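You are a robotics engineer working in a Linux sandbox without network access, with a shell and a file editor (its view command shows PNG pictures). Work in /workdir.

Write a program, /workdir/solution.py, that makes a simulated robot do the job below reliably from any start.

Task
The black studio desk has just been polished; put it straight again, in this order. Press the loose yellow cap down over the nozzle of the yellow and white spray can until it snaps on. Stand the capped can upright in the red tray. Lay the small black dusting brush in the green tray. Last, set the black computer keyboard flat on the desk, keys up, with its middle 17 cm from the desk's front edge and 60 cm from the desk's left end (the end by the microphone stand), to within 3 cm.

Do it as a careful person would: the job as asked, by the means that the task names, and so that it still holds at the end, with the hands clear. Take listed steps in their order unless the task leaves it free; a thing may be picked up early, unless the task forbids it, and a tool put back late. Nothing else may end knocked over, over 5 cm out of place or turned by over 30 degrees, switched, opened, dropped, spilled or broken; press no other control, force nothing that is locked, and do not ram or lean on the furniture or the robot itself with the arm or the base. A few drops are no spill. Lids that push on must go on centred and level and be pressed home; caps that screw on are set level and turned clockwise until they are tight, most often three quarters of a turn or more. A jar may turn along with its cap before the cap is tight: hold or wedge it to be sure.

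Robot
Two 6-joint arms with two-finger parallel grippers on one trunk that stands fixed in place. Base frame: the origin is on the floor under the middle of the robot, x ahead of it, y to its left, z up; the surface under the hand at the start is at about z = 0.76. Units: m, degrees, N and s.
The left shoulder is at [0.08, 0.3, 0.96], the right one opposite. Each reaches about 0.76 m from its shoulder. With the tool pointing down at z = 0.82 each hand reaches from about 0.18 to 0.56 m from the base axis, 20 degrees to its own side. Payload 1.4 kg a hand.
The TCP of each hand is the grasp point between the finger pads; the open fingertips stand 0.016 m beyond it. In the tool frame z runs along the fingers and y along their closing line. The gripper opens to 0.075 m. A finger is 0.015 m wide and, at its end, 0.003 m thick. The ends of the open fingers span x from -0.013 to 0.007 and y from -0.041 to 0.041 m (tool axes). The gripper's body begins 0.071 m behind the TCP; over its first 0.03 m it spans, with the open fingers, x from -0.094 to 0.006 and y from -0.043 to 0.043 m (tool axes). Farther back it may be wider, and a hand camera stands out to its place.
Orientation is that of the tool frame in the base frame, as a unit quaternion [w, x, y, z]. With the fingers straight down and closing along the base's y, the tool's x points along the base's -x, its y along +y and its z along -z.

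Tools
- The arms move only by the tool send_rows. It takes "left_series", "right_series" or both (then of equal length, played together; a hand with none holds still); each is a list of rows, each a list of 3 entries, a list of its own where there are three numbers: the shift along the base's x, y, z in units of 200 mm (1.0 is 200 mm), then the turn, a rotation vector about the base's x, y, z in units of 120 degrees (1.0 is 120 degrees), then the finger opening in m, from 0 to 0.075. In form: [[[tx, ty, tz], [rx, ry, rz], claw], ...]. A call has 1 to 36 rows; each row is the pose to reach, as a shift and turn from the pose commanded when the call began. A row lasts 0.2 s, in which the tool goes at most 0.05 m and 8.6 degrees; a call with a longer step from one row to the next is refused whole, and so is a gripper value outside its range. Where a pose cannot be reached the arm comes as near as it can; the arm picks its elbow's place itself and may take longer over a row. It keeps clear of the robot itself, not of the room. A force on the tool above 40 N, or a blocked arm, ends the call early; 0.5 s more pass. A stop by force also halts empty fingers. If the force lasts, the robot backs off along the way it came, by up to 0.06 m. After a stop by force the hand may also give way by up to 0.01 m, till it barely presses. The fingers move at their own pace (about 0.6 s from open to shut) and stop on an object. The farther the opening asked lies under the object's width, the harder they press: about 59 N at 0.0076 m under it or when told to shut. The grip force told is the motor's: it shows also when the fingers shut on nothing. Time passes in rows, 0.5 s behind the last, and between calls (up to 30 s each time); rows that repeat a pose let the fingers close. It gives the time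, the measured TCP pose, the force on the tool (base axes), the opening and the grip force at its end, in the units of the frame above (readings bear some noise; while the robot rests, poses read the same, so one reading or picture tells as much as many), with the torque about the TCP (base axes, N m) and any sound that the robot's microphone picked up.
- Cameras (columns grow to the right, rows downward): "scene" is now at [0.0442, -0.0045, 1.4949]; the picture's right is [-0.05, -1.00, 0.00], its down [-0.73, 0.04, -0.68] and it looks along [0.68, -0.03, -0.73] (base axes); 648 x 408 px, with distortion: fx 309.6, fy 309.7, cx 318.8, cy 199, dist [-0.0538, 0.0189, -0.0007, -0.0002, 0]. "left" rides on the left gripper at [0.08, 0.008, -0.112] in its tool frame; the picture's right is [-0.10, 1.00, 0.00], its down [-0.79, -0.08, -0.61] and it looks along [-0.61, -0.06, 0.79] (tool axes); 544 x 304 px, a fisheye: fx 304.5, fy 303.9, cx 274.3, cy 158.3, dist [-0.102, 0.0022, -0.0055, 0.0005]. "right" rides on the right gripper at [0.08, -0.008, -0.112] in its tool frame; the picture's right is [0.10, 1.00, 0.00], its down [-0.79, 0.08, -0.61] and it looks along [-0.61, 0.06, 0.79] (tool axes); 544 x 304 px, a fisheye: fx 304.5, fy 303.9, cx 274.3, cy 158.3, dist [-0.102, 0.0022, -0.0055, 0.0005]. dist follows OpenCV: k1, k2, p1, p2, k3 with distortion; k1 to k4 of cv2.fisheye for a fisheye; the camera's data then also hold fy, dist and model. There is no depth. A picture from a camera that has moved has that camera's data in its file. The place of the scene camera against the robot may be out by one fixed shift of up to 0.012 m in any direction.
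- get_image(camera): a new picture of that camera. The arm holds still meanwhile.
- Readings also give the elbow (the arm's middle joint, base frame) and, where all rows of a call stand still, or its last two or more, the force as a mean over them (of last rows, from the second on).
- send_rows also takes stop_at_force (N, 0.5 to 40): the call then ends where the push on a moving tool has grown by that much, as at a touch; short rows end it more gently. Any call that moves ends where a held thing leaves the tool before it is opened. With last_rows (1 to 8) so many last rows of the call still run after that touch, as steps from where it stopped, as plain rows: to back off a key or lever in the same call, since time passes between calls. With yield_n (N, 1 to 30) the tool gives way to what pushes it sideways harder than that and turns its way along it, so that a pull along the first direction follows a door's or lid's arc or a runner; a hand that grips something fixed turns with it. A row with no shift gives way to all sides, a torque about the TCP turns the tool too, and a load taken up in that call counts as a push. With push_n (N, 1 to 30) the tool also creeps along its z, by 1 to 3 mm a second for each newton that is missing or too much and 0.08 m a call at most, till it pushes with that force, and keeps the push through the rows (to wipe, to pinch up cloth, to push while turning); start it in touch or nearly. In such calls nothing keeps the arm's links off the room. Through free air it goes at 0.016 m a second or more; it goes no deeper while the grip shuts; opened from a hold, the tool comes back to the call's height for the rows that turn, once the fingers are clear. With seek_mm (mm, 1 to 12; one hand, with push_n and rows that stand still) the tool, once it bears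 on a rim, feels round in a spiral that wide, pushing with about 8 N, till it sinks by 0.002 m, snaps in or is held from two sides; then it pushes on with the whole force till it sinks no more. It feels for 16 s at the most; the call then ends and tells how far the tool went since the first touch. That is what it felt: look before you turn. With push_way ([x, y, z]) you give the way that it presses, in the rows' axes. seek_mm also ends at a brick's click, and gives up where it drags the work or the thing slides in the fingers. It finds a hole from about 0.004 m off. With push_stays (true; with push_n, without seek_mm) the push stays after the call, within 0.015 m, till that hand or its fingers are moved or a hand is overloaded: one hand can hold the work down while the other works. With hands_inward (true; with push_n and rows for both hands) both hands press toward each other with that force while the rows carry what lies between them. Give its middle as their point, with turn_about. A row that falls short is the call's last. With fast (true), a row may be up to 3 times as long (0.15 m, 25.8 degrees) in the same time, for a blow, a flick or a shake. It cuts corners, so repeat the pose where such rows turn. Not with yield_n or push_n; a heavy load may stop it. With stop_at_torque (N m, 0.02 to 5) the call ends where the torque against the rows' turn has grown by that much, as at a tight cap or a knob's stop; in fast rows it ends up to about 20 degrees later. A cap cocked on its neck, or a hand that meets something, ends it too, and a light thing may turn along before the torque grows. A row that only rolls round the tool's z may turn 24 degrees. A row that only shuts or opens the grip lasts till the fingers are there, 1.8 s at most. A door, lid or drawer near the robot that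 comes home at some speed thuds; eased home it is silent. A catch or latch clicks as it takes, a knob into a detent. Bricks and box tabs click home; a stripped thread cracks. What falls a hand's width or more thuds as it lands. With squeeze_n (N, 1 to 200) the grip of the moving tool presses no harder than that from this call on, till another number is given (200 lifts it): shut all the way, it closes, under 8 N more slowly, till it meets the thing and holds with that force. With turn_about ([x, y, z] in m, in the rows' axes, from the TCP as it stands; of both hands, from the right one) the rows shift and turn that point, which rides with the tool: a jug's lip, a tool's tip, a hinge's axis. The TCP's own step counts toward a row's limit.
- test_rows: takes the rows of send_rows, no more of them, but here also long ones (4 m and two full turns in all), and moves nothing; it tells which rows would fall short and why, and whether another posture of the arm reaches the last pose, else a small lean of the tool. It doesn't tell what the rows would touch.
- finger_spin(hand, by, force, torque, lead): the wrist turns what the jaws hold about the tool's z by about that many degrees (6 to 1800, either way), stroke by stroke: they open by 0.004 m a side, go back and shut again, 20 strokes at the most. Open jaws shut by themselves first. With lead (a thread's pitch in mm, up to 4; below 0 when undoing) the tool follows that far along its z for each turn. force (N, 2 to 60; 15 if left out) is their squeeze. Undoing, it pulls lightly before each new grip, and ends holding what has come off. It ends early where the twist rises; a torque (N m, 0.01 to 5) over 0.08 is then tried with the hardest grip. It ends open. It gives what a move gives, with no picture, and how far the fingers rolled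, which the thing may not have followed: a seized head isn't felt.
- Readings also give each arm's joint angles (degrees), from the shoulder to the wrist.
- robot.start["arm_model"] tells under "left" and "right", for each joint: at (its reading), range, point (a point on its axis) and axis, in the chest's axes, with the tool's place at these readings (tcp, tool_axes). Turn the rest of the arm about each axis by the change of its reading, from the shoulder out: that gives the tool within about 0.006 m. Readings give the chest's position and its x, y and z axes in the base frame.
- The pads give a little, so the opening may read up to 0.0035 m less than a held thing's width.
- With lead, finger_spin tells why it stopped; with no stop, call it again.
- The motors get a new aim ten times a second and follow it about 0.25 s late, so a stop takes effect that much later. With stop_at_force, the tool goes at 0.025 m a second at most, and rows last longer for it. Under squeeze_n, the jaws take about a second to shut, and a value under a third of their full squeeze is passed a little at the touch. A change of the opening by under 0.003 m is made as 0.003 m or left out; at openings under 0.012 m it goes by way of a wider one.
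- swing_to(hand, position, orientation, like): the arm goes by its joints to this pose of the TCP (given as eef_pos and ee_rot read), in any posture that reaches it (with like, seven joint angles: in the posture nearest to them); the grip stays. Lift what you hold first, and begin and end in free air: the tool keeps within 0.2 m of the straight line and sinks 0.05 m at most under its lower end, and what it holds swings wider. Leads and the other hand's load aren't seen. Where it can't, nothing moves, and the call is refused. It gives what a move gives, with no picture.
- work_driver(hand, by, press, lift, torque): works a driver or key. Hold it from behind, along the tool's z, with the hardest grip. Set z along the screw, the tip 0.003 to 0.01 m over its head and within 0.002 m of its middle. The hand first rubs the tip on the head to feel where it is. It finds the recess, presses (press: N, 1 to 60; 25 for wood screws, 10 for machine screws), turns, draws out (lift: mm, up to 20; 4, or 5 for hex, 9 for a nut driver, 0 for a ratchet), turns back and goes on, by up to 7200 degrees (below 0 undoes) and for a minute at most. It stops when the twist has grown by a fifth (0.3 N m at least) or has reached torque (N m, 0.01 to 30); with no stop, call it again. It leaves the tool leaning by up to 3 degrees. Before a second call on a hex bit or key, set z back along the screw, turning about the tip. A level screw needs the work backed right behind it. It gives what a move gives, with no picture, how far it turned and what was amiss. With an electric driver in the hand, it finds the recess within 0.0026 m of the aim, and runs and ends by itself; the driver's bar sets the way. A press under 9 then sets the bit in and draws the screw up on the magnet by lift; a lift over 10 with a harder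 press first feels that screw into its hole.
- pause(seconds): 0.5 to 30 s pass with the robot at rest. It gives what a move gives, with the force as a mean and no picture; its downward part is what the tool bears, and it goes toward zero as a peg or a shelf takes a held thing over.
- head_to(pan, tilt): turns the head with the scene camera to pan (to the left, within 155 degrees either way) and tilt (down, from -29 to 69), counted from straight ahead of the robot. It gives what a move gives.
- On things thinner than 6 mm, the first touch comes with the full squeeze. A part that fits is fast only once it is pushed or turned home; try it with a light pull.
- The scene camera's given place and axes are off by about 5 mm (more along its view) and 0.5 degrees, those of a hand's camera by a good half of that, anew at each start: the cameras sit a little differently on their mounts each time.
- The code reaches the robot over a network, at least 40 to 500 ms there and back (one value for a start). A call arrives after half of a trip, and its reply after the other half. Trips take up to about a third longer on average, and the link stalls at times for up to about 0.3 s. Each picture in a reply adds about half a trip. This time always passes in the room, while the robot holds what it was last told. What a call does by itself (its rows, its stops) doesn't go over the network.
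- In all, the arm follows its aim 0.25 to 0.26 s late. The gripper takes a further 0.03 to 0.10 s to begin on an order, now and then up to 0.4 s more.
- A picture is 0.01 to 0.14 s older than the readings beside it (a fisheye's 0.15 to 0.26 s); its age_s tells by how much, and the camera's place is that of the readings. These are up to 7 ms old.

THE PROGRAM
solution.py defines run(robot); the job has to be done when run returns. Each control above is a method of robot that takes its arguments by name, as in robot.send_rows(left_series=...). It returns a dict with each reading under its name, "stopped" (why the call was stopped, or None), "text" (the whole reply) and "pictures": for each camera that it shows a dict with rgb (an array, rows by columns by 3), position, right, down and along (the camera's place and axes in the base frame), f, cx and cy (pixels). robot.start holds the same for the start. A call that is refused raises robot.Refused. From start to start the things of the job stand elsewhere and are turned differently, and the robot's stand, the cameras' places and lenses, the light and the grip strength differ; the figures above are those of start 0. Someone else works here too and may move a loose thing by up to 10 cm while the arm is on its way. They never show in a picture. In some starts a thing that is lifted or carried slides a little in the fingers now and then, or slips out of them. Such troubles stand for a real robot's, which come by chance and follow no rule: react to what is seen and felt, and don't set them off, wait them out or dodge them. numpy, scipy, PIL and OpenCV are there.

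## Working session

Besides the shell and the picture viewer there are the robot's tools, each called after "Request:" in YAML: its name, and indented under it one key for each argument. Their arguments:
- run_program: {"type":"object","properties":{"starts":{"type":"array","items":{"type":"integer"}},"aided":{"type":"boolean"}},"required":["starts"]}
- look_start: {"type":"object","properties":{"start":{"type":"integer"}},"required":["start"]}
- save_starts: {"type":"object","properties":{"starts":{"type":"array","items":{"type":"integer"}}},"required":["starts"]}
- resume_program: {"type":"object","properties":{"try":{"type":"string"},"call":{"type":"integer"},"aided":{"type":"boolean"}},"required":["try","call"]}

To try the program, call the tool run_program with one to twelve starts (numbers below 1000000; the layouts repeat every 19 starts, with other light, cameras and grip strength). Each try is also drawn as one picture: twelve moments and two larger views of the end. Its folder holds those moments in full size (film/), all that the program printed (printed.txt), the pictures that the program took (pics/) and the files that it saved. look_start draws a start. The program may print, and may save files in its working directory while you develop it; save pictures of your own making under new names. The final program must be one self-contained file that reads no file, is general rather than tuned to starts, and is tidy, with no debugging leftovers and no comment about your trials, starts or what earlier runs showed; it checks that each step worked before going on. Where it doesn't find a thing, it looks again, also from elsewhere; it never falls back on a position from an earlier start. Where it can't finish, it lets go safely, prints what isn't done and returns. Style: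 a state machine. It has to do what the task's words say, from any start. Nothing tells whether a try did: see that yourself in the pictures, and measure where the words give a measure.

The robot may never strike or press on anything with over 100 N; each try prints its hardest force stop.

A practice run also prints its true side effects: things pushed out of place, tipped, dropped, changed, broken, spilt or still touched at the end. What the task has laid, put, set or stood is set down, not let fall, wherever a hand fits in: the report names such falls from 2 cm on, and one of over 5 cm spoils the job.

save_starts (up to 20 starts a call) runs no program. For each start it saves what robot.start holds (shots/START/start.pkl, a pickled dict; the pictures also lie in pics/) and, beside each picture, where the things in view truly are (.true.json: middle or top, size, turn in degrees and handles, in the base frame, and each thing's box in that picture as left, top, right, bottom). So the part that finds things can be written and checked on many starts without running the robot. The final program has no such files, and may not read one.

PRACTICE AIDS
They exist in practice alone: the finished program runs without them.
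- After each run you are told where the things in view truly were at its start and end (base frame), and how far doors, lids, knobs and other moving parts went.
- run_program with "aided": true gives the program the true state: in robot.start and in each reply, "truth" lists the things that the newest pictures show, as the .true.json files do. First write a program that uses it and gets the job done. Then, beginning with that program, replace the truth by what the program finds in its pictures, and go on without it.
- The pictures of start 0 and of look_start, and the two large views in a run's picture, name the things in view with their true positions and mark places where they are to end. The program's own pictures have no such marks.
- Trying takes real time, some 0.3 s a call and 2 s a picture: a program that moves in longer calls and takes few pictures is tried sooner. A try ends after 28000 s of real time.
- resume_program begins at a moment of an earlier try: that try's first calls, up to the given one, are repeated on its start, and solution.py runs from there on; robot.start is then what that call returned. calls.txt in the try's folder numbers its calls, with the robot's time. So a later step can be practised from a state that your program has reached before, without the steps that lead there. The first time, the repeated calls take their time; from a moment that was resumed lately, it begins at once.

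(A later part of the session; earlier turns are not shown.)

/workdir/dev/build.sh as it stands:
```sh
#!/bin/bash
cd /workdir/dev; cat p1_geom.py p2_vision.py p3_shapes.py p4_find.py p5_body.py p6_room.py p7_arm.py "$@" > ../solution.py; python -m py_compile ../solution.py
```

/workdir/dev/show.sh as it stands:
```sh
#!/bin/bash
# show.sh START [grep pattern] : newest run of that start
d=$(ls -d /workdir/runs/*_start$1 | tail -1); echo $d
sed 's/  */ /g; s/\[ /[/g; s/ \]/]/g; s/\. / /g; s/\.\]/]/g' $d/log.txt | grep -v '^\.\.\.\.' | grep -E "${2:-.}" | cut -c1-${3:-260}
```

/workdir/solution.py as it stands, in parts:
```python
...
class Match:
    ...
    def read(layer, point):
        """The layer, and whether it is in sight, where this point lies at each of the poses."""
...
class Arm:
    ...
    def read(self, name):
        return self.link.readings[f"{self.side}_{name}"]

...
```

```bash
cd /workdir/dev && ./build.sh p8_job.py x_log.py x_dbg.py && (cd /tmp && python -c "exec(open('/workdir/solution.py').read())") && echo loads; python -m pyflakes ../solution.py 2>/dev/null | head; mkdir -p bak50 && cp p?_*.py bak50/; cat sm.sh
```

```text
loads
#!/bin/bash
# sm.sh STARTS... : short summary
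for s in "$@"; do d=$(ls -d /workdir/runs/*_start$s | tail -1); python - $d <<'P'
import sys,re
t=open(sys.argv[1]+'/log.txt').read().split('\n'); out=[]
for i,l in enumerate(t):
    if l.startswith('=='): out.append(l.split()[1].replace('survey','.').replace('shift_keyboard','kb'))
    elif l.startswith('!!'): out.append('<'+l[3:].split(': ',1)[-1]+'>')
    elif '**' in l:
        m=re.search(r'F \[.*?(-[\d.]+) *\] ft \[.*, (.*?)\]',t[i+1]) if i+1<len(t) else None
        out.append('**'+re.sub(r'\s+',' ',l.replace('**','').strip())[:70]+(f' F{m.group(1)} ft{m.group(2)}' if m else ''))
print(sys.argv[1][14:],' '.join(out))
P
done
```

Request:
run_program:
  starts: [17,93,100,81,78,74,64,62]

```text
start 17: the program ran to its end; ended at 330 s after 252 calls; force stops 0; side effects: none; picture: runs/050_start17/film.png
truly, at the start (base frame, m): furniture polish can middle [0.529, 0.002, 0.857], turned -163.0 degrees; reject tray top [0.58, -0.18, 0.763], turned -90.0 degrees; dusting brush middle [0.487, -0.17, 0.777], turned -86.0 degrees; tested tray top [0.53, -0.3, 0.763], turned 0.0 degrees; computer keyboard middle [0.471, 0.355, 0.768], turned -91.0 degrees; studio desk middle [0.76, -0.572, 0.384], turned -90.0 degrees; right control key middle [0.423, 0.297, 0.784], slid to -0.0 (shut 0.0, open 0.004); menu key middle [0.423, 0.321, 0.784], slid to -0.0 (shut 0.0, open 0.004); left key middle [0.422, 0.272, 0.784], slid to -0.0 (shut 0.0, open 0.004); right shift key middle [0.442, 0.311, 0.784], slid to -0.0 (shut 0.0, open 0.004); down key middle [0.422, 0.253, 0.784], slid to -0.0 (shut 0.0, open 0.004); function key middle [0.423, 0.344, 0.784], slid to -0.0 (shut 0.0, open 0.004); up key middle [0.441, 0.253, 0.784], slid to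 -0.0 (shut 0.0, open 0.004); enter key middle [0.46, 0.306, 0.784], slid to -0.0 (shut 0.0, open 0.004); slash key middle [0.442, 0.346, 0.784], slid to -0.0 (shut 0.0, open 0.004); right key middle [0.422, 0.234, 0.784], slid to -0.0 (shut 0.0, open 0.004)
truly, at the end (base frame, m): furniture polish can middle [0.583, -0.182, 0.86], turned -167.0 degrees; reject tray top [0.58, -0.18, 0.763], turned -90.0 degrees; dusting brush middle [0.53, -0.301, 0.78], turned 1.0 degrees; tested tray top [0.53, -0.3, 0.763], turned 0.0 degrees; computer keyboard middle [0.516, 0.258, 0.768], turned -92.0 degrees; studio desk middle [0.76, -0.572, 0.384], turned -90.0 degrees; microfiber cloth middle [0.468, -0.502, 0.763], its own corners [[0.358, -0.409, 0.763], [0.374, -0.606, 0.763], [0.571, -0.591, 0.766], [0.556, -0.395, 0.763]], 100% lying open; metronome weight middle [0.61, -0.575, 0.902], slid to 0.04 (shut 0.0, open 0.075); metronome rod middle [0.61, -0.575, 0.877], turned to 0.0 degrees (shut 0.0, open 22.0); tested tray middle [0.53, -0.3, 0.772], turned 0.0 degrees; lid middle [0.583, -0.182, 0.953], turned -82.0 degrees; metronome middle [0.649, -0.575, 0.86], turned -90.0 degrees; wireless mouse middle [0.67, -0.35, 0.779], turned -90.0 degrees; reject tray middle [0.58, -0.18, 0.772], turned -90.0 degrees
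truly, parts that move: right control key slides from 0 (shut) to 4 (open) mm: -0 at the start, -0 to -0 on the way, -0 at the end; menu key slides from 0 (shut) to 4 (open) mm: -0 at the start, -0 to -0 on the way, -0 at the end; left key slides from 0 (shut) to 4 (open) mm: -0 at the start, -0 to -0 on the way, -0 at the end; right shift key slides from 0 (shut) to 4 (open) mm: -0 at the start, -0 to -0 on the way, -0 at the end; down key slides from 0 (shut) to 4 (open) mm: -0 at the start, -0 to -0 on the way, -0 at the end; function key slides from 0 (shut) to 4 (open) mm: -0 at the start, -0 to -0 on the way, -0 at the end; up key slides from 0 (shut) to 4 (open) mm: -0 at the start, -0 to -0 on the way, -0 at the end; enter key slides from 0 (shut) to 4 (open) mm: -0 at the start, -0 to -0 on the way, -0 at the end
The desk is put straight.

start 93: the program ran to its end; ended at 373 s after 260 calls; force stops 0; side effects: none; picture: runs/050_start93/film.png
truly, at the start (base frame, m): furniture polish can middle [0.529, 0.002, 0.857], turned -163.0 degrees; reject tray top [0.58, -0.18, 0.763], turned -90.0 degrees; dusting brush middle [0.487, -0.17, 0.777], turned -86.0 degrees; tested tray top [0.53, -0.3, 0.763], turned 0.0 degrees; computer keyboard middle [0.471, 0.355, 0.768], turned -91.0 degrees; studio desk middle [0.76, -0.572, 0.384], turned -90.0 degrees; right control key middle [0.423, 0.297, 0.784], slid to -0.0 (shut 0.0, open 0.004); menu key middle [0.423, 0.321, 0.784], slid to -0.0 (shut 0.0, open 0.004); left key middle [0.422, 0.272, 0.784], slid to -0.0 (shut 0.0, open 0.004); right shift key middle [0.442, 0.311, 0.784], slid to -0.0 (shut 0.0, open 0.004); function key middle [0.423, 0.344, 0.784], slid to -0.0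 (shut 0.0, open 0.004); down key middle [0.422, 0.253, 0.784], slid to -0.0 (shut 0.0, open 0.004); slash key middle [0.442, 0.346, 0.784], slid to -0.0 (shut 0.0, open 0.004); enter key middle [0.46, 0.306, 0.784], slid to -0.0 (shut 0.0, open 0.004); up key middle [0.441, 0.253, 0.784], slid to -0.0 (shut 0.0, open 0.004); right alt key middle [0.424, 0.367, 0.784], slid to -0.0 (shut 0.0, open 0.004)
truly, at the end (base frame, m): furniture polish can middle [0.579, -0.181, 0.86], turned -166.0 degrees; reject tray top [0.58, -0.18, 0.763], turned -90.0 degrees; dusting brush middle [0.53, -0.3, 0.78], turned 0.0 degrees; tested tray top [0.53, -0.3, 0.763], turned 0.0 degrees; computer keyboard middle [0.519, 0.256, 0.768], turned -89.0 degrees; studio desk middle [0.76, -0.572, 0.384], turned -90.0 degrees; microfiber cloth middle [0.468, -0.502, 0.763], its own corners [[0.358, -0.409, 0.763], [0.374, -0.606, 0.763], [0.571, -0.591, 0.766], [0.556, -0.395, 0.763]], 100% lying open; metronome weight middle [0.61, -0.575, 0.902], slid to 0.04 (shut 0.0, open 0.075); metronome rod middle [0.61, -0.575, 0.877], turned to 0.0 degrees (shut 0.0, open 22.0); tested tray middle [0.53, -0.3, 0.772], turned 0.0 degrees; lid middle [0.579, -0.181, 0.953], turned -84.0 degrees; metronome middle [0.649, -0.575, 0.86], turned -90.0 degrees; wireless mouse middle [0.67, -0.35, 0.779], turned -90.0 degrees; reject tray middle [0.58, -0.18, 0.772], turned -90.0 degrees
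truly, parts that move: right control key slides from 0 (shut) to 4 (open) mm: -0 at the start, -0 to -0 on the way, -0 at the end; menu key slides from 0 (shut) to 4 (open) mm: -0 at the start, -0 to -0 on the way, -0 at the end; left key slides from 0 (shut) to 4 (open) mm: -0 at the start, -0 to -0 on the way, -0 at the end; right shift key slides from 0 (shut) to 4 (open) mm: -0 at the start, -0 to -0 on the way, -0 at the end; function key slides from 0 (shut) to 4 (open) mm: -0 at the start, -0 to -0 on the way, -0 at the end; down key slides from 0 (shut) to 4 (open) mm: -0 at the start, -0 to -0 on the way, -0 at the end; slash key slides from 0 (shut) to 4 (open) mm: -0 at the start, -0 to -0 on the way, -0 at the end; enter key slides from 0 (shut) to 4 (open) mm: -0 at the start, -0 to -0 on the way, -0 at the end
lay_brush: no clear way to the green tray
The desk is put straight.

start 100: the program ran to its end; ended at 333 s after 227 calls; force stops 0; side effects: none; picture: runs/050_start100/film.png
truly, at the start (base frame, m): furniture polish can middle [0.489, -0.066, 0.857], turned 153.0 degrees; reject tray top [0.48, -0.18, 0.763], turned -90.0 degrees; dusting brush middle [0.334, -0.142, 0.777], turned -29.0 degrees; tested tray top [0.43, -0.3, 0.763], turned 0.0 degrees; computer keyboard middle [0.406, 0.415, 0.768], turned -91.0 degrees; studio desk middle [0.66, -0.572, 0.384], turned -90.0 degrees; page down key middle [0.413, 0.293, 0.784], slid to -0.0 (shut 0.0, open 0.004); end key middle [0.413, 0.312, 0.784], slid to -0.0 (shut 0.0, open 0.004); up key middle [0.376, 0.313, 0.784], slid to -0.0 (shut 0.0, open 0.004); keypad four key middle [0.394, 0.27, 0.784], slid to -0.0 (shut 0.0, open 0.004); keypad seven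 key middle [0.413, 0.27, 0.784], slid to -0.0 (shut 0.0, open 0.004); page up key middle [0.432, 0.293, 0.784], slid to -0.0 (shut 0.0, open 0.004); home key middle [0.432, 0.312, 0.784], slid to -0.0 (shut 0.0, open 0.004); delete key middle [0.413, 0.331, 0.784], slid to -0.0 (shut 0.0, open 0.004); keypad one key middle [0.375, 0.27, 0.784], slid to -0.0 (shut 0.0, open 0.004); right key middle [0.357, 0.294, 0.784], slid to -0.0 (shut 0.0, open 0.004)
truly, at the end (base frame, m): furniture polish can middle [0.484, -0.181, 0.86], turned 156.0 degrees; reject tray top [0.48, -0.18, 0.763], turned -90.0 degrees; dusting brush middle [0.432, -0.299, 0.78], turned 0.0 degrees; tested tray top [0.43, -0.3, 0.763], turned 0.0 degrees; computer keyboard middle [0.406, 0.259, 0.768], turned -89.0 degrees; studio desk middle [0.66, -0.572, 0.384], turned -90.0 degrees; microfiber cloth middle [0.368, -0.502, 0.763], its own corners [[0.258, -0.409, 0.763], [0.274, -0.606, 0.763], [0.471, -0.591, 0.766], [0.456, -0.395, 0.763]], 100% lying open; metronome weight middle [0.51, -0.575, 0.902], slid to 0.04 (shut 0.0, open 0.075); metronome rod middle [0.51, -0.575, 0.877], turned to 0.0 degrees (shut 0.0, open 22.0); tested tray middle [0.43, -0.3, 0.772], turned 0.0 degrees; metronome middle [0.549, -0.575, 0.86], turned -90.0 degrees; lid middle [0.484, -0.181, 0.953], turned -98.0 degrees; wireless mouse middle [0.57, -0.35, 0.779], turned -90.0 degrees; control key middle [0.355, 0.457, 0.784], slid to -0.0 (shut 0.0, open 0.004); system key middle [0.355, 0.433, 0.784], slid to -0.0 (shut 0.0, open 0.004); metronome winding key middle [0.56, -0.646, 0.79], turned to 0.0 degrees (shut 0.0, open 360.0)
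truly, parts that move: page down key slides from 0 (shut) to 4 (open) mm: -0 at the start, -0 to -0 on the way, -0 at the end; end key slides from 0 (shut) to 4 (open) mm: -0 at the start, -0 to -0 on the way, -0 at the end; up key slides from 0 (shut) to 4 (open) mm: -0 at the start, -0 to -0 on the way, -0 at the end; keypad four key slides from 0 (shut) to 4 (open) mm: -0 at the start, -0 to -0 on the way, -0 at the end; keypad seven key slides from 0 (shut) to 4 (open) mm: -0 at the start, -0 to -0 on the way, -0 at the end; page up key slides from 0 (shut) to 4 (open) mm: -0 at the start, -0 to -0 on the way, -0 at the end; home key slides from 0 (shut) to 4 (open) mm: -0 at the start, -0 to -0 on the way, -0 at the end; delete key slides from 0 (shut) to 4 (open) mm: -0 at the start, -0 to -0 on the way, -0 at the end
The desk is put straight.

start 81: the program ran to its end; ended at 336 s after 228 calls; force stops 0; side effects: none; picture: runs/050_start81/film.png
truly, at the start (base frame, m): furniture polish can middle [0.489, -0.066, 0.857], turned 153.0 degrees; reject tray top [0.48, -0.18, 0.763], turned -90.0 degrees; dusting brush middle [0.334, -0.142, 0.777], turned -29.0 degrees; tested tray top [0.43, -0.3, 0.763], turned 0.0 degrees; computer keyboard middle [0.406, 0.415, 0.768], turned -91.0 degrees; studio desk middle [0.66, -0.572, 0.384], turned -90.0 degrees; page down key middle [0.413, 0.293, 0.784], slid to -0.0 (shut 0.0, open 0.004); end key middle [0.413, 0.312, 0.784], slid to -0.0 (shut 0.0, open 0.004); up key middle [0.376, 0.313, 0.784], slid to -0.0 (shut 0.0, open 0.004); keypad four key middle [0.394, 0.27, 0.784], slid to -0.0 (shut 0.0, open 0.004); keypad seven key middle [0.413, 0.27, 0.784], slid to -0.0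 (shut 0.0, open 0.004); page up key middle [0.432, 0.293, 0.784], slid to -0.0 (shut 0.0, open 0.004); home key middle [0.432, 0.312, 0.784], slid to -0.0 (shut 0.0, open 0.004); delete key middle [0.413, 0.331, 0.784], slid to -0.0 (shut 0.0, open 0.004); keypad one key middle [0.375, 0.27, 0.784], slid to -0.0 (shut 0.0, open 0.004); right key middle [0.357, 0.294, 0.784], slid to -0.0 (shut 0.0, open 0.004)
truly, at the end (base frame, m): furniture polish can middle [0.482, -0.181, 0.86], turned 154.0 degrees; reject tray top [0.48, -0.18, 0.763], turned -90.0 degrees; dusting brush middle [0.432, -0.3, 0.78], turned 0.0 degrees; tested tray top [0.43, -0.3, 0.763], turned 0.0 degrees; computer keyboard middle [0.406, 0.262, 0.768], turned -88.0 degrees; studio desk middle [0.66, -0.572, 0.384], turned -90.0 degrees; metronome weight middle [0.51, -0.575, 0.902], slid to 0.04 (shut 0.0, open 0.075); microfiber cloth middle [0.368, -0.502, 0.763], its own corners [[0.258, -0.409, 0.763], [0.274, -0.606, 0.763], [0.471, -0.591, 0.766], [0.456, -0.395, 0.763]], 100% lying open; metronome rod middle [0.51, -0.575, 0.877], turned to 0.0 degrees (shut 0.0, open 22.0); tested tray middle [0.43, -0.3, 0.772], turned 0.0 degrees; metronome middle [0.549, -0.575, 0.86], turned -90.0 degrees; lid middle [0.482, -0.181, 0.953], turned -95.0 degrees; wireless mouse middle [0.57, -0.35, 0.779], turned -90.0 degrees; control key middle [0.353, 0.459, 0.784], slid to -0.0 (shut 0.0, open 0.004); metronome winding key middle [0.56, -0.646, 0.79], turned to 0.0 degrees (shut 0.0, open 360.0); system key middle [0.353, 0.435, 0.784], slid to -0.0 (shut 0.0, open 0.004)
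truly, parts that move: page down key slides from 0 (shut) to 4 (open) mm: -0 at the start, -0 to -0 on the way, -0 at the end; end key slides from 0 (shut) to 4 (open) mm: -0 at the start, -0 to -0 on the way, -0 at the end; up key slides from 0 (shut) to 4 (open) mm: -0 at the start, -0 to -0 on the way, -0 at the end; keypad four key slides from 0 (shut) to 4 (open) mm: -0 at the start, -0 to -0 on the way, -0 at the end; keypad seven key slides from 0 (shut) to 4 (open) mm: -0 at the start, -0 to -0 on the way, -0 at the end; page up key slides from 0 (shut) to 4 (open) mm: -0 at the start, -0 to -0 on the way, -0 at the end; home key slides from 0 (shut) to 4 (open) mm: -0 at the start, -0 to -0 on the way, -0 at the end; delete key slides from 0 (shut) to 4 (open) mm: -0 at the start, -0 to -0 on the way, -0 at the end
The desk is put straight.

start 78: the program ran to its end; ended at 320 s after 256 calls; force stops 0; side effects: none; picture: runs/050_start78/film.png
truly, at the start (base frame, m): furniture polish can middle [0.415, -0.179, 0.857], turned 170.0 degrees; reject tray top [0.53, -0.23, 0.763], turned -90.0 degrees; dusting brush middle [0.349, -0.367, 0.777], turned -175.0 degrees; tested tray top [0.48, -0.35, 0.763], turned 0.0 degrees; computer keyboard middle [0.384, 0.269, 0.768], turned -91.0 degrees; studio desk middle [0.71, -0.622, 0.384], turned -90.0 degrees; o key middle [0.393, 0.292, 0.784], slid to -0.0 (shut 0.0, open 0.004); nine key middle [0.412, 0.301, 0.784], slid to -0.0 (shut 0.0, open 0.004); i key middle [0.393, 0.311, 0.784], slid to -0.0 (shut 0.0, open 0.004); zero key middle [0.411, 0.283, 0.784], slid to -0.0 (shut 0.0, open 0.004); eight key middle [0.412, 0.32, 0.784], slid to -0.0 (shut 0.0, open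 0.004); k key middle [0.374, 0.307, 0.784], slid to -0.0 (shut 0.0, open 0.004); p key middle [0.393, 0.274, 0.784], slid to -0.0 (shut 0.0, open 0.004); l key middle [0.374, 0.288, 0.784], slid to -0.0 (shut 0.0, open 0.004); u key middle [0.393, 0.33, 0.784], slid to -0.0 (shut 0.0, open 0.004); j key middle [0.375, 0.325, 0.784], slid to -0.0 (shut 0.0, open 0.004)
truly, at the end (base frame, m): furniture polish can middle [0.535, -0.229, 0.86], turned 175.0 degrees; reject tray top [0.53, -0.23, 0.763], turned -90.0 degrees; dusting brush middle [0.481, -0.35, 0.78], turned -180.0 degrees; tested tray top [0.48, -0.35, 0.763], turned 0.0 degrees; computer keyboard middle [0.464, 0.206, 0.768], turned -90.0 degrees; studio desk middle [0.71, -0.622, 0.384], turned -90.0 degrees; microfiber cloth middle [0.418, -0.552, 0.763], its own corners [[0.308, -0.459, 0.763], [0.324, -0.656, 0.763], [0.521, -0.641, 0.766], [0.506, -0.445, 0.763]], 100% lying open; tested tray middle [0.48, -0.35, 0.772], turned 0.0 degrees; lid middle [0.535, -0.229, 0.953], turned -99.0 degrees; metronome rod middle [0.56, -0.625, 0.877], turned to 0.0 degrees (shut 0.0, open 22.0); metronome middle [0.599, -0.625, 0.86], turned -90.0 degrees; wireless mouse middle [0.62, -0.4, 0.779], turned -90.0 degrees; reject tray middle [0.53, -0.23, 0.772], turned -90.0 degrees; charging plug middle [0.599, -0.253, 0.763], turned -100.0 degrees; control key middle [0.416, 0.404, 0.784], slid to -0.0 (shut 0.0, open 0.004); system key middle [0.416, 0.381, 0.784], slid to -0.0 (shut 0.0, open 0.004)
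truly, parts that move: o key slides from 0 (shut) to 4 (open) mm: -0 at the start, -0 to -0 on the way, -0 at the end; nine key slides from 0 (shut) to 4 (open) mm: -0 at the start, -0 to -0 on the way, -0 at the end; i key slides from 0 (shut) to 4 (open) mm: -0 at the start, -0 to -0 on the way, -0 at the end; zero key slides from 0 (shut) to 4 (open) mm: -0 at the start, -0 to -0 on the way, -0 at the end; eight key slides from 0 (shut) to 4 (open) mm: -0 at the start, -0 to -0 on the way, -0 at the end; k key slides from 0 (shut) to 4 (open) mm: -0 at the start, -0 to -0 on the way, -0 at the end; p key slides from 0 (shut) to 4 (open) mm: -0 at the start, -0 to -0 on the way, -0 at the end; l key slides from 0 (shut) to 4 (open) mm: -0 at the start, -0 to -0 on the way, -0 at the end
take_brush: the brush is not where it should be
The desk is put straight.

start 74: the program ran to its end; ended at 340 s after 264 calls; force stops 0; side effects: none; picture: runs/050_start74/film.png
truly, at the start (base frame, m): furniture polish can middle [0.529, 0.002, 0.857], turned -163.0 degrees; reject tray top [0.58, -0.18, 0.763], turned -90.0 degrees; dusting brush middle [0.487, -0.17, 0.777], turned -86.0 degrees; tested tray top [0.53, -0.3, 0.763], turned 0.0 degrees; computer keyboard middle [0.471, 0.355, 0.768], turned -91.0 degrees; studio desk middle [0.76, -0.572, 0.384], turned -90.0 degrees; right control key middle [0.423, 0.297, 0.784], slid to -0.0 (shut 0.0, open 0.004); menu key middle [0.423, 0.321, 0.784], slid to -0.0 (shut 0.0, open 0.004); left key middle [0.422, 0.272, 0.784], slid to -0.0 (shut 0.0, open 0.004); right shift key middle [0.442, 0.311, 0.784], slid to -0.0 (shut 0.0, open 0.004); down key middle [0.422, 0.253, 0.784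], slid to -0.0 (shut 0.0, open 0.004); function key middle [0.423, 0.344, 0.784], slid to -0.0 (shut 0.0, open 0.004); up key middle [0.441, 0.253, 0.784], slid to -0.0 (shut 0.0, open 0.004); enter key middle [0.46, 0.306, 0.784], slid to -0.0 (shut 0.0, open 0.004); slash key middle [0.442, 0.346, 0.784], slid to -0.0 (shut 0.0, open 0.004); right key middle [0.422, 0.234, 0.784], slid to -0.0 (shut 0.0, open 0.004)
truly, at the end (base frame, m): furniture polish can middle [0.586, -0.18, 0.86], turned -166.0 degrees; reject tray top [0.58, -0.18, 0.763], turned -90.0 degrees; dusting brush middle [0.532, -0.301, 0.78], turned 0.0 degrees; tested tray top [0.53, -0.3, 0.763], turned 0.0 degrees; computer keyboard middle [0.521, 0.259, 0.768], turned -87.0 degrees; studio desk middle [0.76, -0.572, 0.384], turned -90.0 degrees; microfiber cloth middle [0.468, -0.502, 0.763], its own corners [[0.358, -0.409, 0.763], [0.374, -0.606, 0.763], [0.571, -0.591, 0.766], [0.556, -0.395, 0.763]], 100% lying open; metronome weight middle [0.61, -0.575, 0.902], slid to 0.04 (shut 0.0, open 0.075); metronome rod middle [0.61, -0.575, 0.877], turned to 0.0 degrees (shut 0.0, open 22.0); tested tray middle [0.53, -0.3, 0.772], turned 0.0 degrees; lid middle [0.586, -0.18, 0.953], turned -84.0 degrees; metronome middle [0.649, -0.575, 0.86], turned -90.0 degrees; wireless mouse middle [0.67, -0.35, 0.779], turned -90.0 degrees; reject tray middle [0.58, -0.18, 0.772], turned -90.0 degrees; metronome winding key middle [0.66, -0.646, 0.79], turned to 0.0 degrees (shut 0.0, open 360.0)
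truly, parts that move: right control key slides from 0 (shut) to 4 (open) mm: -0 at the start, -0 to -0 on the way, -0 at the end; menu key slides from 0 (shut) to 4 (open) mm: -0 at the start, -0 to -0 on the way, -0 at the end; left key slides from 0 (shut) to 4 (open) mm: -0 at the start, -0 to -0 on the way, -0 at the end; right shift key slides from 0 (shut) to 4 (open) mm: -0 at the start, -0 to -0 on the way, -0 at the end; down key slides from 0 (shut) to 4 (open) mm: -0 at the start, -0 to -0 on the way, -0 at the end; function key slides from 0 (shut) to 4 (open) mm: -0 at the start, -0 to -0 on the way, -0 at the end; up key slides from 0 (shut) to 4 (open) mm: -0 at the start, -0 to -0 on the way, -0 at the end; enter key slides from 0 (shut) to 4 (open) mm: -0 at the start, -0 to -0 on the way, -0 at the end
The desk is put straight.

start 64: the program ran to its end; ended at 428 s after 292 calls; force stops 0; side effects: none; picture: runs/050_start64/film.png
truly, at the start (base frame, m): furniture polish can middle [0.551, -0.072, 0.857], turned 21.0 degrees; reject tray top [0.58, -0.23, 0.763], turned -90.0 degrees; dusting brush middle [0.423, -0.168, 0.777], turned -172.0 degrees; tested tray top [0.53, -0.35, 0.763], turned 0.0 degrees; computer keyboard middle [0.534, 0.359, 0.768], turned -91.0 degrees; studio desk middle [0.76, -0.622, 0.384], turned -90.0 degrees; right control key middle [0.486, 0.301, 0.784], slid to -0.0 (shut 0.0, open 0.004); left key middle [0.485, 0.276, 0.784], slid to -0.0 (shut 0.0, open 0.004); menu key middle [0.486, 0.325, 0.784], slid to -0.0 (shut 0.0, open 0.004); down key middle [0.485, 0.257, 0.784], slid to -0.0 (shut 0.0, open 0.004); function key middle [0.486, 0.348, 0.784], slid to -0.0 (shut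 0.0, open 0.004); right key middle [0.485, 0.238, 0.784], slid to -0.0 (shut 0.0, open 0.004); right shift key middle [0.505, 0.315, 0.784], slid to -0.0 (shut 0.0, open 0.004); right alt key middle [0.487, 0.371, 0.784], slid to -0.0 (shut 0.0, open 0.004); up key middle [0.504, 0.257, 0.784], slid to -0.0 (shut 0.0, open 0.004); slash key middle [0.505, 0.35, 0.784], slid to -0.0 (shut 0.0, open 0.004)
truly, at the end (base frame, m): furniture polish can middle [0.584, -0.233, 0.86], turned 25.0 degrees; reject tray top [0.58, -0.23, 0.763], turned -90.0 degrees; dusting brush middle [0.53, -0.349, 0.78], turned -179.0 degrees; tested tray top [0.53, -0.35, 0.763], turned 0.0 degrees; computer keyboard middle [0.53, 0.203, 0.768], turned -90.0 degrees; studio desk middle [0.76, -0.622, 0.384], turned -90.0 degrees; microfiber cloth middle [0.468, -0.552, 0.763], its own corners [[0.358, -0.459, 0.763], [0.374, -0.656, 0.763], [0.571, -0.641, 0.766], [0.556, -0.445, 0.763]], 100% lying open; tested tray middle [0.53, -0.35, 0.772], turned 0.0 degrees; lid middle [0.584, -0.233, 0.953], turned -27.0 degrees; metronome weight middle [0.61, -0.625, 0.902], slid to 0.04 (shut 0.0, open 0.075); metronome rod middle [0.61, -0.625, 0.877], turned to 0.0 degrees (shut 0.0, open 22.0); metronome middle [0.649, -0.625, 0.86], turned -90.0 degrees; reject tray middle [0.58, -0.23, 0.772], turned -90.0 degrees; wireless mouse middle [0.67, -0.4, 0.779], turned -90.0 degrees
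truly, parts that move: right control key slides from 0 (shut) to 4 (open) mm: -0 at the start, -0 to -0 on the way, -0 at the end; left key slides from 0 (shut) to 4 (open) mm: -0 at the start, -0 to -0 on the way, -0 at the end; menu key slides from 0 (shut) to 4 (open) mm: -0 at the start, -0 to -0 on the way, -0 at the end; down key slides from 0 (shut) to 4 (open) mm: -0 at the start, -0 to -0 on the way, -0 at the end; function key slides from 0 (shut) to 4 (open) mm: -0 at the start, -0 to -0 on the way, -0 at the end; right key slides from 0 (shut) to 4 (open) mm: -0 at the start, -0 to -0 on the way, -0 at the end; right shift key slides from 0 (shut) to 4 (open) mm: -0 at the start, -0 to -0 on the way, -0 at the end; right alt key slides from 0 (shut) to 4 (open) mm: -0 at the start, -0 to -0 on the way, -0 at the end
put_down: the right arm was hindered: stopped in row 4 (right hand): the held thing left the tool; the commanded pose is now the measured one
take_cap: the cap is not where it should be
shift_keyboard: the left hand is held up
The desk is put straight.

start 62: the program ran to its end; ended at 346 s after 273 calls; force stops 0; side effects: none; picture: runs/050_start62/film.png
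truly, at the start (base frame, m): furniture polish can middle [0.489, -0.066, 0.857], turned 153.0 degrees; reject tray top [0.48, -0.18, 0.763], turned -90.0 degrees; dusting brush middle [0.334, -0.142, 0.777], turned -29.0 degrees; tested tray top [0.43, -0.3, 0.763], turned 0.0 degrees; computer keyboard middle [0.406, 0.415, 0.768], turned -91.0 degrees; studio desk middle [0.66, -0.572, 0.384], turned -90.0 degrees; page down key middle [0.413, 0.293, 0.784], slid to -0.0 (shut 0.0, open 0.004); end key middle [0.413, 0.312, 0.784], slid to -0.0 (shut 0.0, open 0.004); keypad four key middle [0.394, 0.27, 0.784], slid to -0.0 (shut 0.0, open 0.004); up key middle [0.376, 0.313, 0.784], slid to -0.0 (shut 0.0, open 0.004); keypad seven key middle [0.413, 0.27, 0.784], slid to -0.0 (shut 0.0, open 0.004); page up key middle [0.432, 0.293, 0.784], slid to -0.0 (shut 0.0, open 0.004); keypad one key middle [0.375, 0.27, 0.784], slid to -0.0 (shut 0.0, open 0.004); home key middle [0.432, 0.312, 0.784], slid to -0.0 (shut 0.0, open 0.004); delete key middle [0.413, 0.331, 0.784], slid to -0.0 (shut 0.0, open 0.004); num key middle [0.431, 0.27, 0.784], slid to -0.0 (shut 0.0, open 0.004)
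truly, at the end (base frame, m): furniture polish can middle [0.482, -0.181, 0.86], turned 154.0 degrees; reject tray top [0.48, -0.18, 0.763], turned -90.0 degrees; dusting brush middle [0.426, -0.302, 0.78], turned -1.0 degrees; tested tray top [0.43, -0.3, 0.763], turned 0.0 degrees; computer keyboard middle [0.418, 0.261, 0.768], turned -91.0 degrees; studio desk middle [0.66, -0.572, 0.384], turned -90.0 degrees; microfiber cloth middle [0.368, -0.502, 0.763], its own corners [[0.258, -0.409, 0.763], [0.274, -0.606, 0.763], [0.471, -0.591, 0.766], [0.456, -0.395, 0.763]], 100% lying open; metronome weight middle [0.51, -0.575, 0.902], slid to 0.04 (shut 0.0, open 0.075); metronome rod middle [0.51, -0.575, 0.877], turned to 0.0 degrees (shut 0.0, open 22.0); tested tray middle [0.43, -0.3, 0.772], turned 0.0 degrees; metronome middle [0.549, -0.575, 0.86], turned -90.0 degrees; lid middle [0.482, -0.181, 0.953], turned -97.0 degrees; wireless mouse middle [0.57, -0.35, 0.779], turned -90.0 degrees; metronome winding key middle [0.56, -0.646, 0.79], turned to 0.0 degrees (shut 0.0, open 360.0); control key middle [0.374, 0.46, 0.784], slid to -0.0 (shut 0.0, open 0.004); system key middle [0.374, 0.437, 0.784], slid to -0.0 (shut 0.0, open 0.004)
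truly, parts that move: page down key slides from 0 (shut) to 4 (open) mm: -0 at the start, -0 to -0 on the way, -0 at the end; end key slides from 0 (shut) to 4 (open) mm: -0 at the start, -0 to -0 on the way, -0 at the end; keypad four key slides from 0 (shut) to 4 (open) mm: -0 at the start, -0 to -0 on the way, -0 at the end; up key slides from 0 (shut) to 4 (open) mm: -0 at the start, -0 to -0 on the way, -0 at the end; keypad seven key slides from 0 (shut) to 4 (open) mm: -0 at the start, -0 to -0 on the way, -0 at the end; page up key slides from 0 (shut) to 4 (open) mm: -0 at the start, -0 to -0 on the way, -0 at the end; keypad one key slides from 0 (shut) to 4 (open) mm: -0 at the start, -0 to -0 on the way, -0 at the end; home key slides from 0 (shut) to 4 (open) mm: -0 at the start, -0 to -0 on the way, -0 at the end
take_brush: the brush is not where it should be
The desk is put straight.
```

```bash
cd /workdir/dev && for s in 17 93 100 81 78 74 64 62; do f=/workdir/runs/050_start$s/log.txt; echo "$s afresh $(grep -c AFRESH $f) minagr $(grep -o 'agr [0-9.]*' $f | sort | head -3 | cut -c5- | tr '\n' ' ')"; done; for s in 78 62; do ./show.sh $s | grep -B3 -A5 '!! take_brush' | grep -E ' L | S ' | cut -c1-230; done; ./show.sh 64 | grep -B4 -A3 '!! ' | cut -c1-200
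```

```text
17 afresh 1 minagr 0.86 0.87 0.89 
93 afresh 1 minagr 0.89 0.89 0.90 
100 afresh 1 minagr 0.87 0.89 0.89 
81 afresh 1 minagr 0.87 0.88 0.88 
78 afresh 1 minagr 0.63 0.90 0.91 
74 afresh 1 minagr 0.83 0.87 0.88 
64 afresh 1 minagr 0.84 0.90 0.91 
62 afresh 1 minagr 0.60 0.87 0.89 
 L 134 err [17.2 -8.9 2.3 1.7 -1.7 1.4] agr 0.63 can [540 -228 763] 1.0/0.0 red [533 -228 760] 0.9/0.0 gre [484 -347 760] 1.0/0.8 bru? [349 -363 760] 0.6/0.4 
 S {'keyboard': (382, 272, -1), 'desk': (296, 807, 0), 'can': (540, -228, 151), 'red tray': (534, -228, -89), 'green tray': (484, -348, 0), 'brush': (356, -314, 3)} off [0.0861 -0.0646] spare 0.0016 -0.1227
 L 141 err [3.8 6.2 -6.5 3.3 2.3 -4.4] agr 0.60 can [481 -180 763] 1.0/1.0 red? [477 -179 760] 0.0/1.0 gre [428 -298 760] 0.0/0.9 bru! [332 -139 760] 0.0/0.2 
 S {'keyboard': (401, 415, -1), 'desk': (248, 855, 0), 'can': (482, -180, 152), 'red tray': (478, -179, -90), 'green tray': (429, -298, -1), 'brush': (387, -63, -30)} off [0.0151 -0.161] spare 0.0038 -0.2355
 slide 1.4 can True
== put_down 32 t 41.8
 ** 33 stopped in row 4 (right hand): the held thing left the tool; the commanded pose is now the measured one []
 34 r [538 -109 977] miss [0 0 0 0 0 0] w0.0
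!! put_down: the right arm was hindered: stopped in row 4 (right hand): the held thing left the tool; the commanded pose is now the measured one
== back_off 35 t 48.0
 35 r [537 -109 976] miss [0.6 0.1 0.9 0.1 -0.1 0] w0.0
 37 r [503 -124 1021] miss [-2.3 -0.4 1.2 -0.1 0.1 0.1] w74.8
--
 L 96 err [-22.2 -9.9 1.7 -5.1 0.2 2.6] agr 0.92 can? [470 -243 760] 0.0/0.9 red [589 -234 760] 0.0/0.9 bru [427 -174 760] 1.0/0.9 cap [456 -104 760] 0.0/0.9 
 97 r [456 -103 790] miss [-0.4 -0.6 0 0 0.1 0.2] w75.1
 L 99 err [-22.8 -8.3 -0.6 -5.7 0.6 2.9] agr 0.84 can? [470 -241 760] 0.0/1.0 red [588 -233 760] 0.0/1.0 bru [427 -175 760] 0.9/0.8 cap? [456 -105 760] 0.0/0.6 
 100 r [429 -132 839] miss [-2.6 -2.1 0.1 -0 0.8 0.3] w75.1
!! take_cap: the cap is not where it should be
== back_off 101 t 142.6
== survey 101 t 142.6
 102 r [317 -447 1002] miss [3.2 -2.8 -1.6 -0.6 -0.6 -0.6] w75.1
--
 229 l [531 612 835] miss [-2.4 -1.4 -8.3 -0.6 0.9 0.1] w0.0
 230 l [527 609 821] miss [1.6 2 5.8 0.6 -0.4 -0.1] w0.0
 231 l [530 612 829] miss [-1.8 -1.2 -3 -0.1 0.1 0.1] w0.0
 234 l [534 618 805] miss [-5.8 -6.9 -16.6 -2 2.1 -0] w0.0
!! shift_keyboard: the left hand is held up
== back_off 235 t 333.1
== survey 235 t 333.1
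 236 l [60 560 999] miss [0.5 0.1 1.3 -2.6 -0.3 -0.2] w0.0
--
== survey 288 t 418.5
 289 l [60 558 998] miss [0.4 1.4 2.1 0.3 -0.2 -0.3] w0.0
 S {'keyboard': (531, 198, 0), 'desk': (355, 797, 0), 'can': (592, -240, 152), 'red tray': (586, -238, -89), 'green tray': (537, -356, -1), 'brush': (540, -354, 0)} off [-0.0078 -0.0014] spare 0.0020 
== finish 293 t 428.0
!! The desk is put straight.
```

```bash
cd /workdir/dev && ls && wc -l p*.py && cat build.sh
```

```text
agree.pkl
bak33
bak34
bak35
bak39
bak45
bak46
bak48
bak49
bak50
base.py
bl.py
brush_looks.pkl
build.sh
e1.py
e10.py
e2.py
e3.py
e4.py
e5.py
e6.py
e7.py
e8.py
e9.py
e_tmp.py
ed.py
errs.npy
held_looks.pkl
lib.py
looks_err.pkl
mont.py
mv.py
old_p7c.py
old_p8.py
old_p8b.py
old_p8c.py
p1_geom.py
p2_vision.py
p3_shapes.py
p4_find.py
p5_body.py
p6_room.py
p7_arm.py
p8_job.py
plan_sim.py
ps_a.txt
ps_b.txt
rp.py
rp_lib.py
show.sh
sm.sh
t1.py
t10.py
t100.py
t101.py
t102.py
t103.py
t104.py
t105.py
t106.py
t107.py
t108.py
t109.py
t11.py
t110.py
t111.py
t112.py
t113.py
t114.py
t115.py
t116.py
t117.py
t118.py
t119.py
t12.py
t120.py
t121.py
t122.py
t123.py
t124.py
t125.py
t126.py
t127.py
t13.py
t14.py
t15.py
t16.py
t17.py
t18.py
t19.py
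t2.py
t20.py
t21.py
t22.py
t23.py
t24.py
t3.py
t30.py
t31.py
t32.py
t33.py
t34.py
t35.py
t36.py
t37.py
t4.py
t40.py
t41.py
t42.py
t43.py
t44.py
t45.py
t46.py
t47.py
t48.py
t49.py
t5.py
t50.py
t51.py
t52.py
t53.py
t54.py
t55.py
t56.py
t57.py
t58.py
t59.py
t6.py
t60.py
t61.py
t62.py
t63.py
t64.py
t65.py
t66.py
t67.py
t68.py
t69.py
t7.py
t70.py
t71.py
t72.py
t73.py
t74.py
t75.py
t76.py
t77.py
t78.py
t79.py
t8.py
t80.py
t81.py
t82.py
t83.py
t84.py
t85.py
t86.py
t87.py
t88.py
t89.py
t9.py
t90.py
t91.py
t92.py
t93.py
t94.py
t95.py
t96.py
t97.py
t98.py
t99.py
tray_looks.pkl
x_arm.py
x_cap.py
x_dbg.py
x_kb.py
x_log.py
x_roll.py
x_slide.py
x_tmp.py
   174 p1_geom.py
   336 p2_vision.py
   307 p3_shapes.py
    69 p4_find.py
    37 p5_body.py
   182 p6_room.py
   293 p7_arm.py
   864 p8_job.py
    72 plan_sim.py
  2334 total
#!/bin/bash
cd /workdir/dev; cat p1_geom.py p2_vision.py p3_shapes.py p4_find.py p5_body.py p6_room.py p7_arm.py "$@" > ../solution.py; python -m py_compile ../solution.py
```

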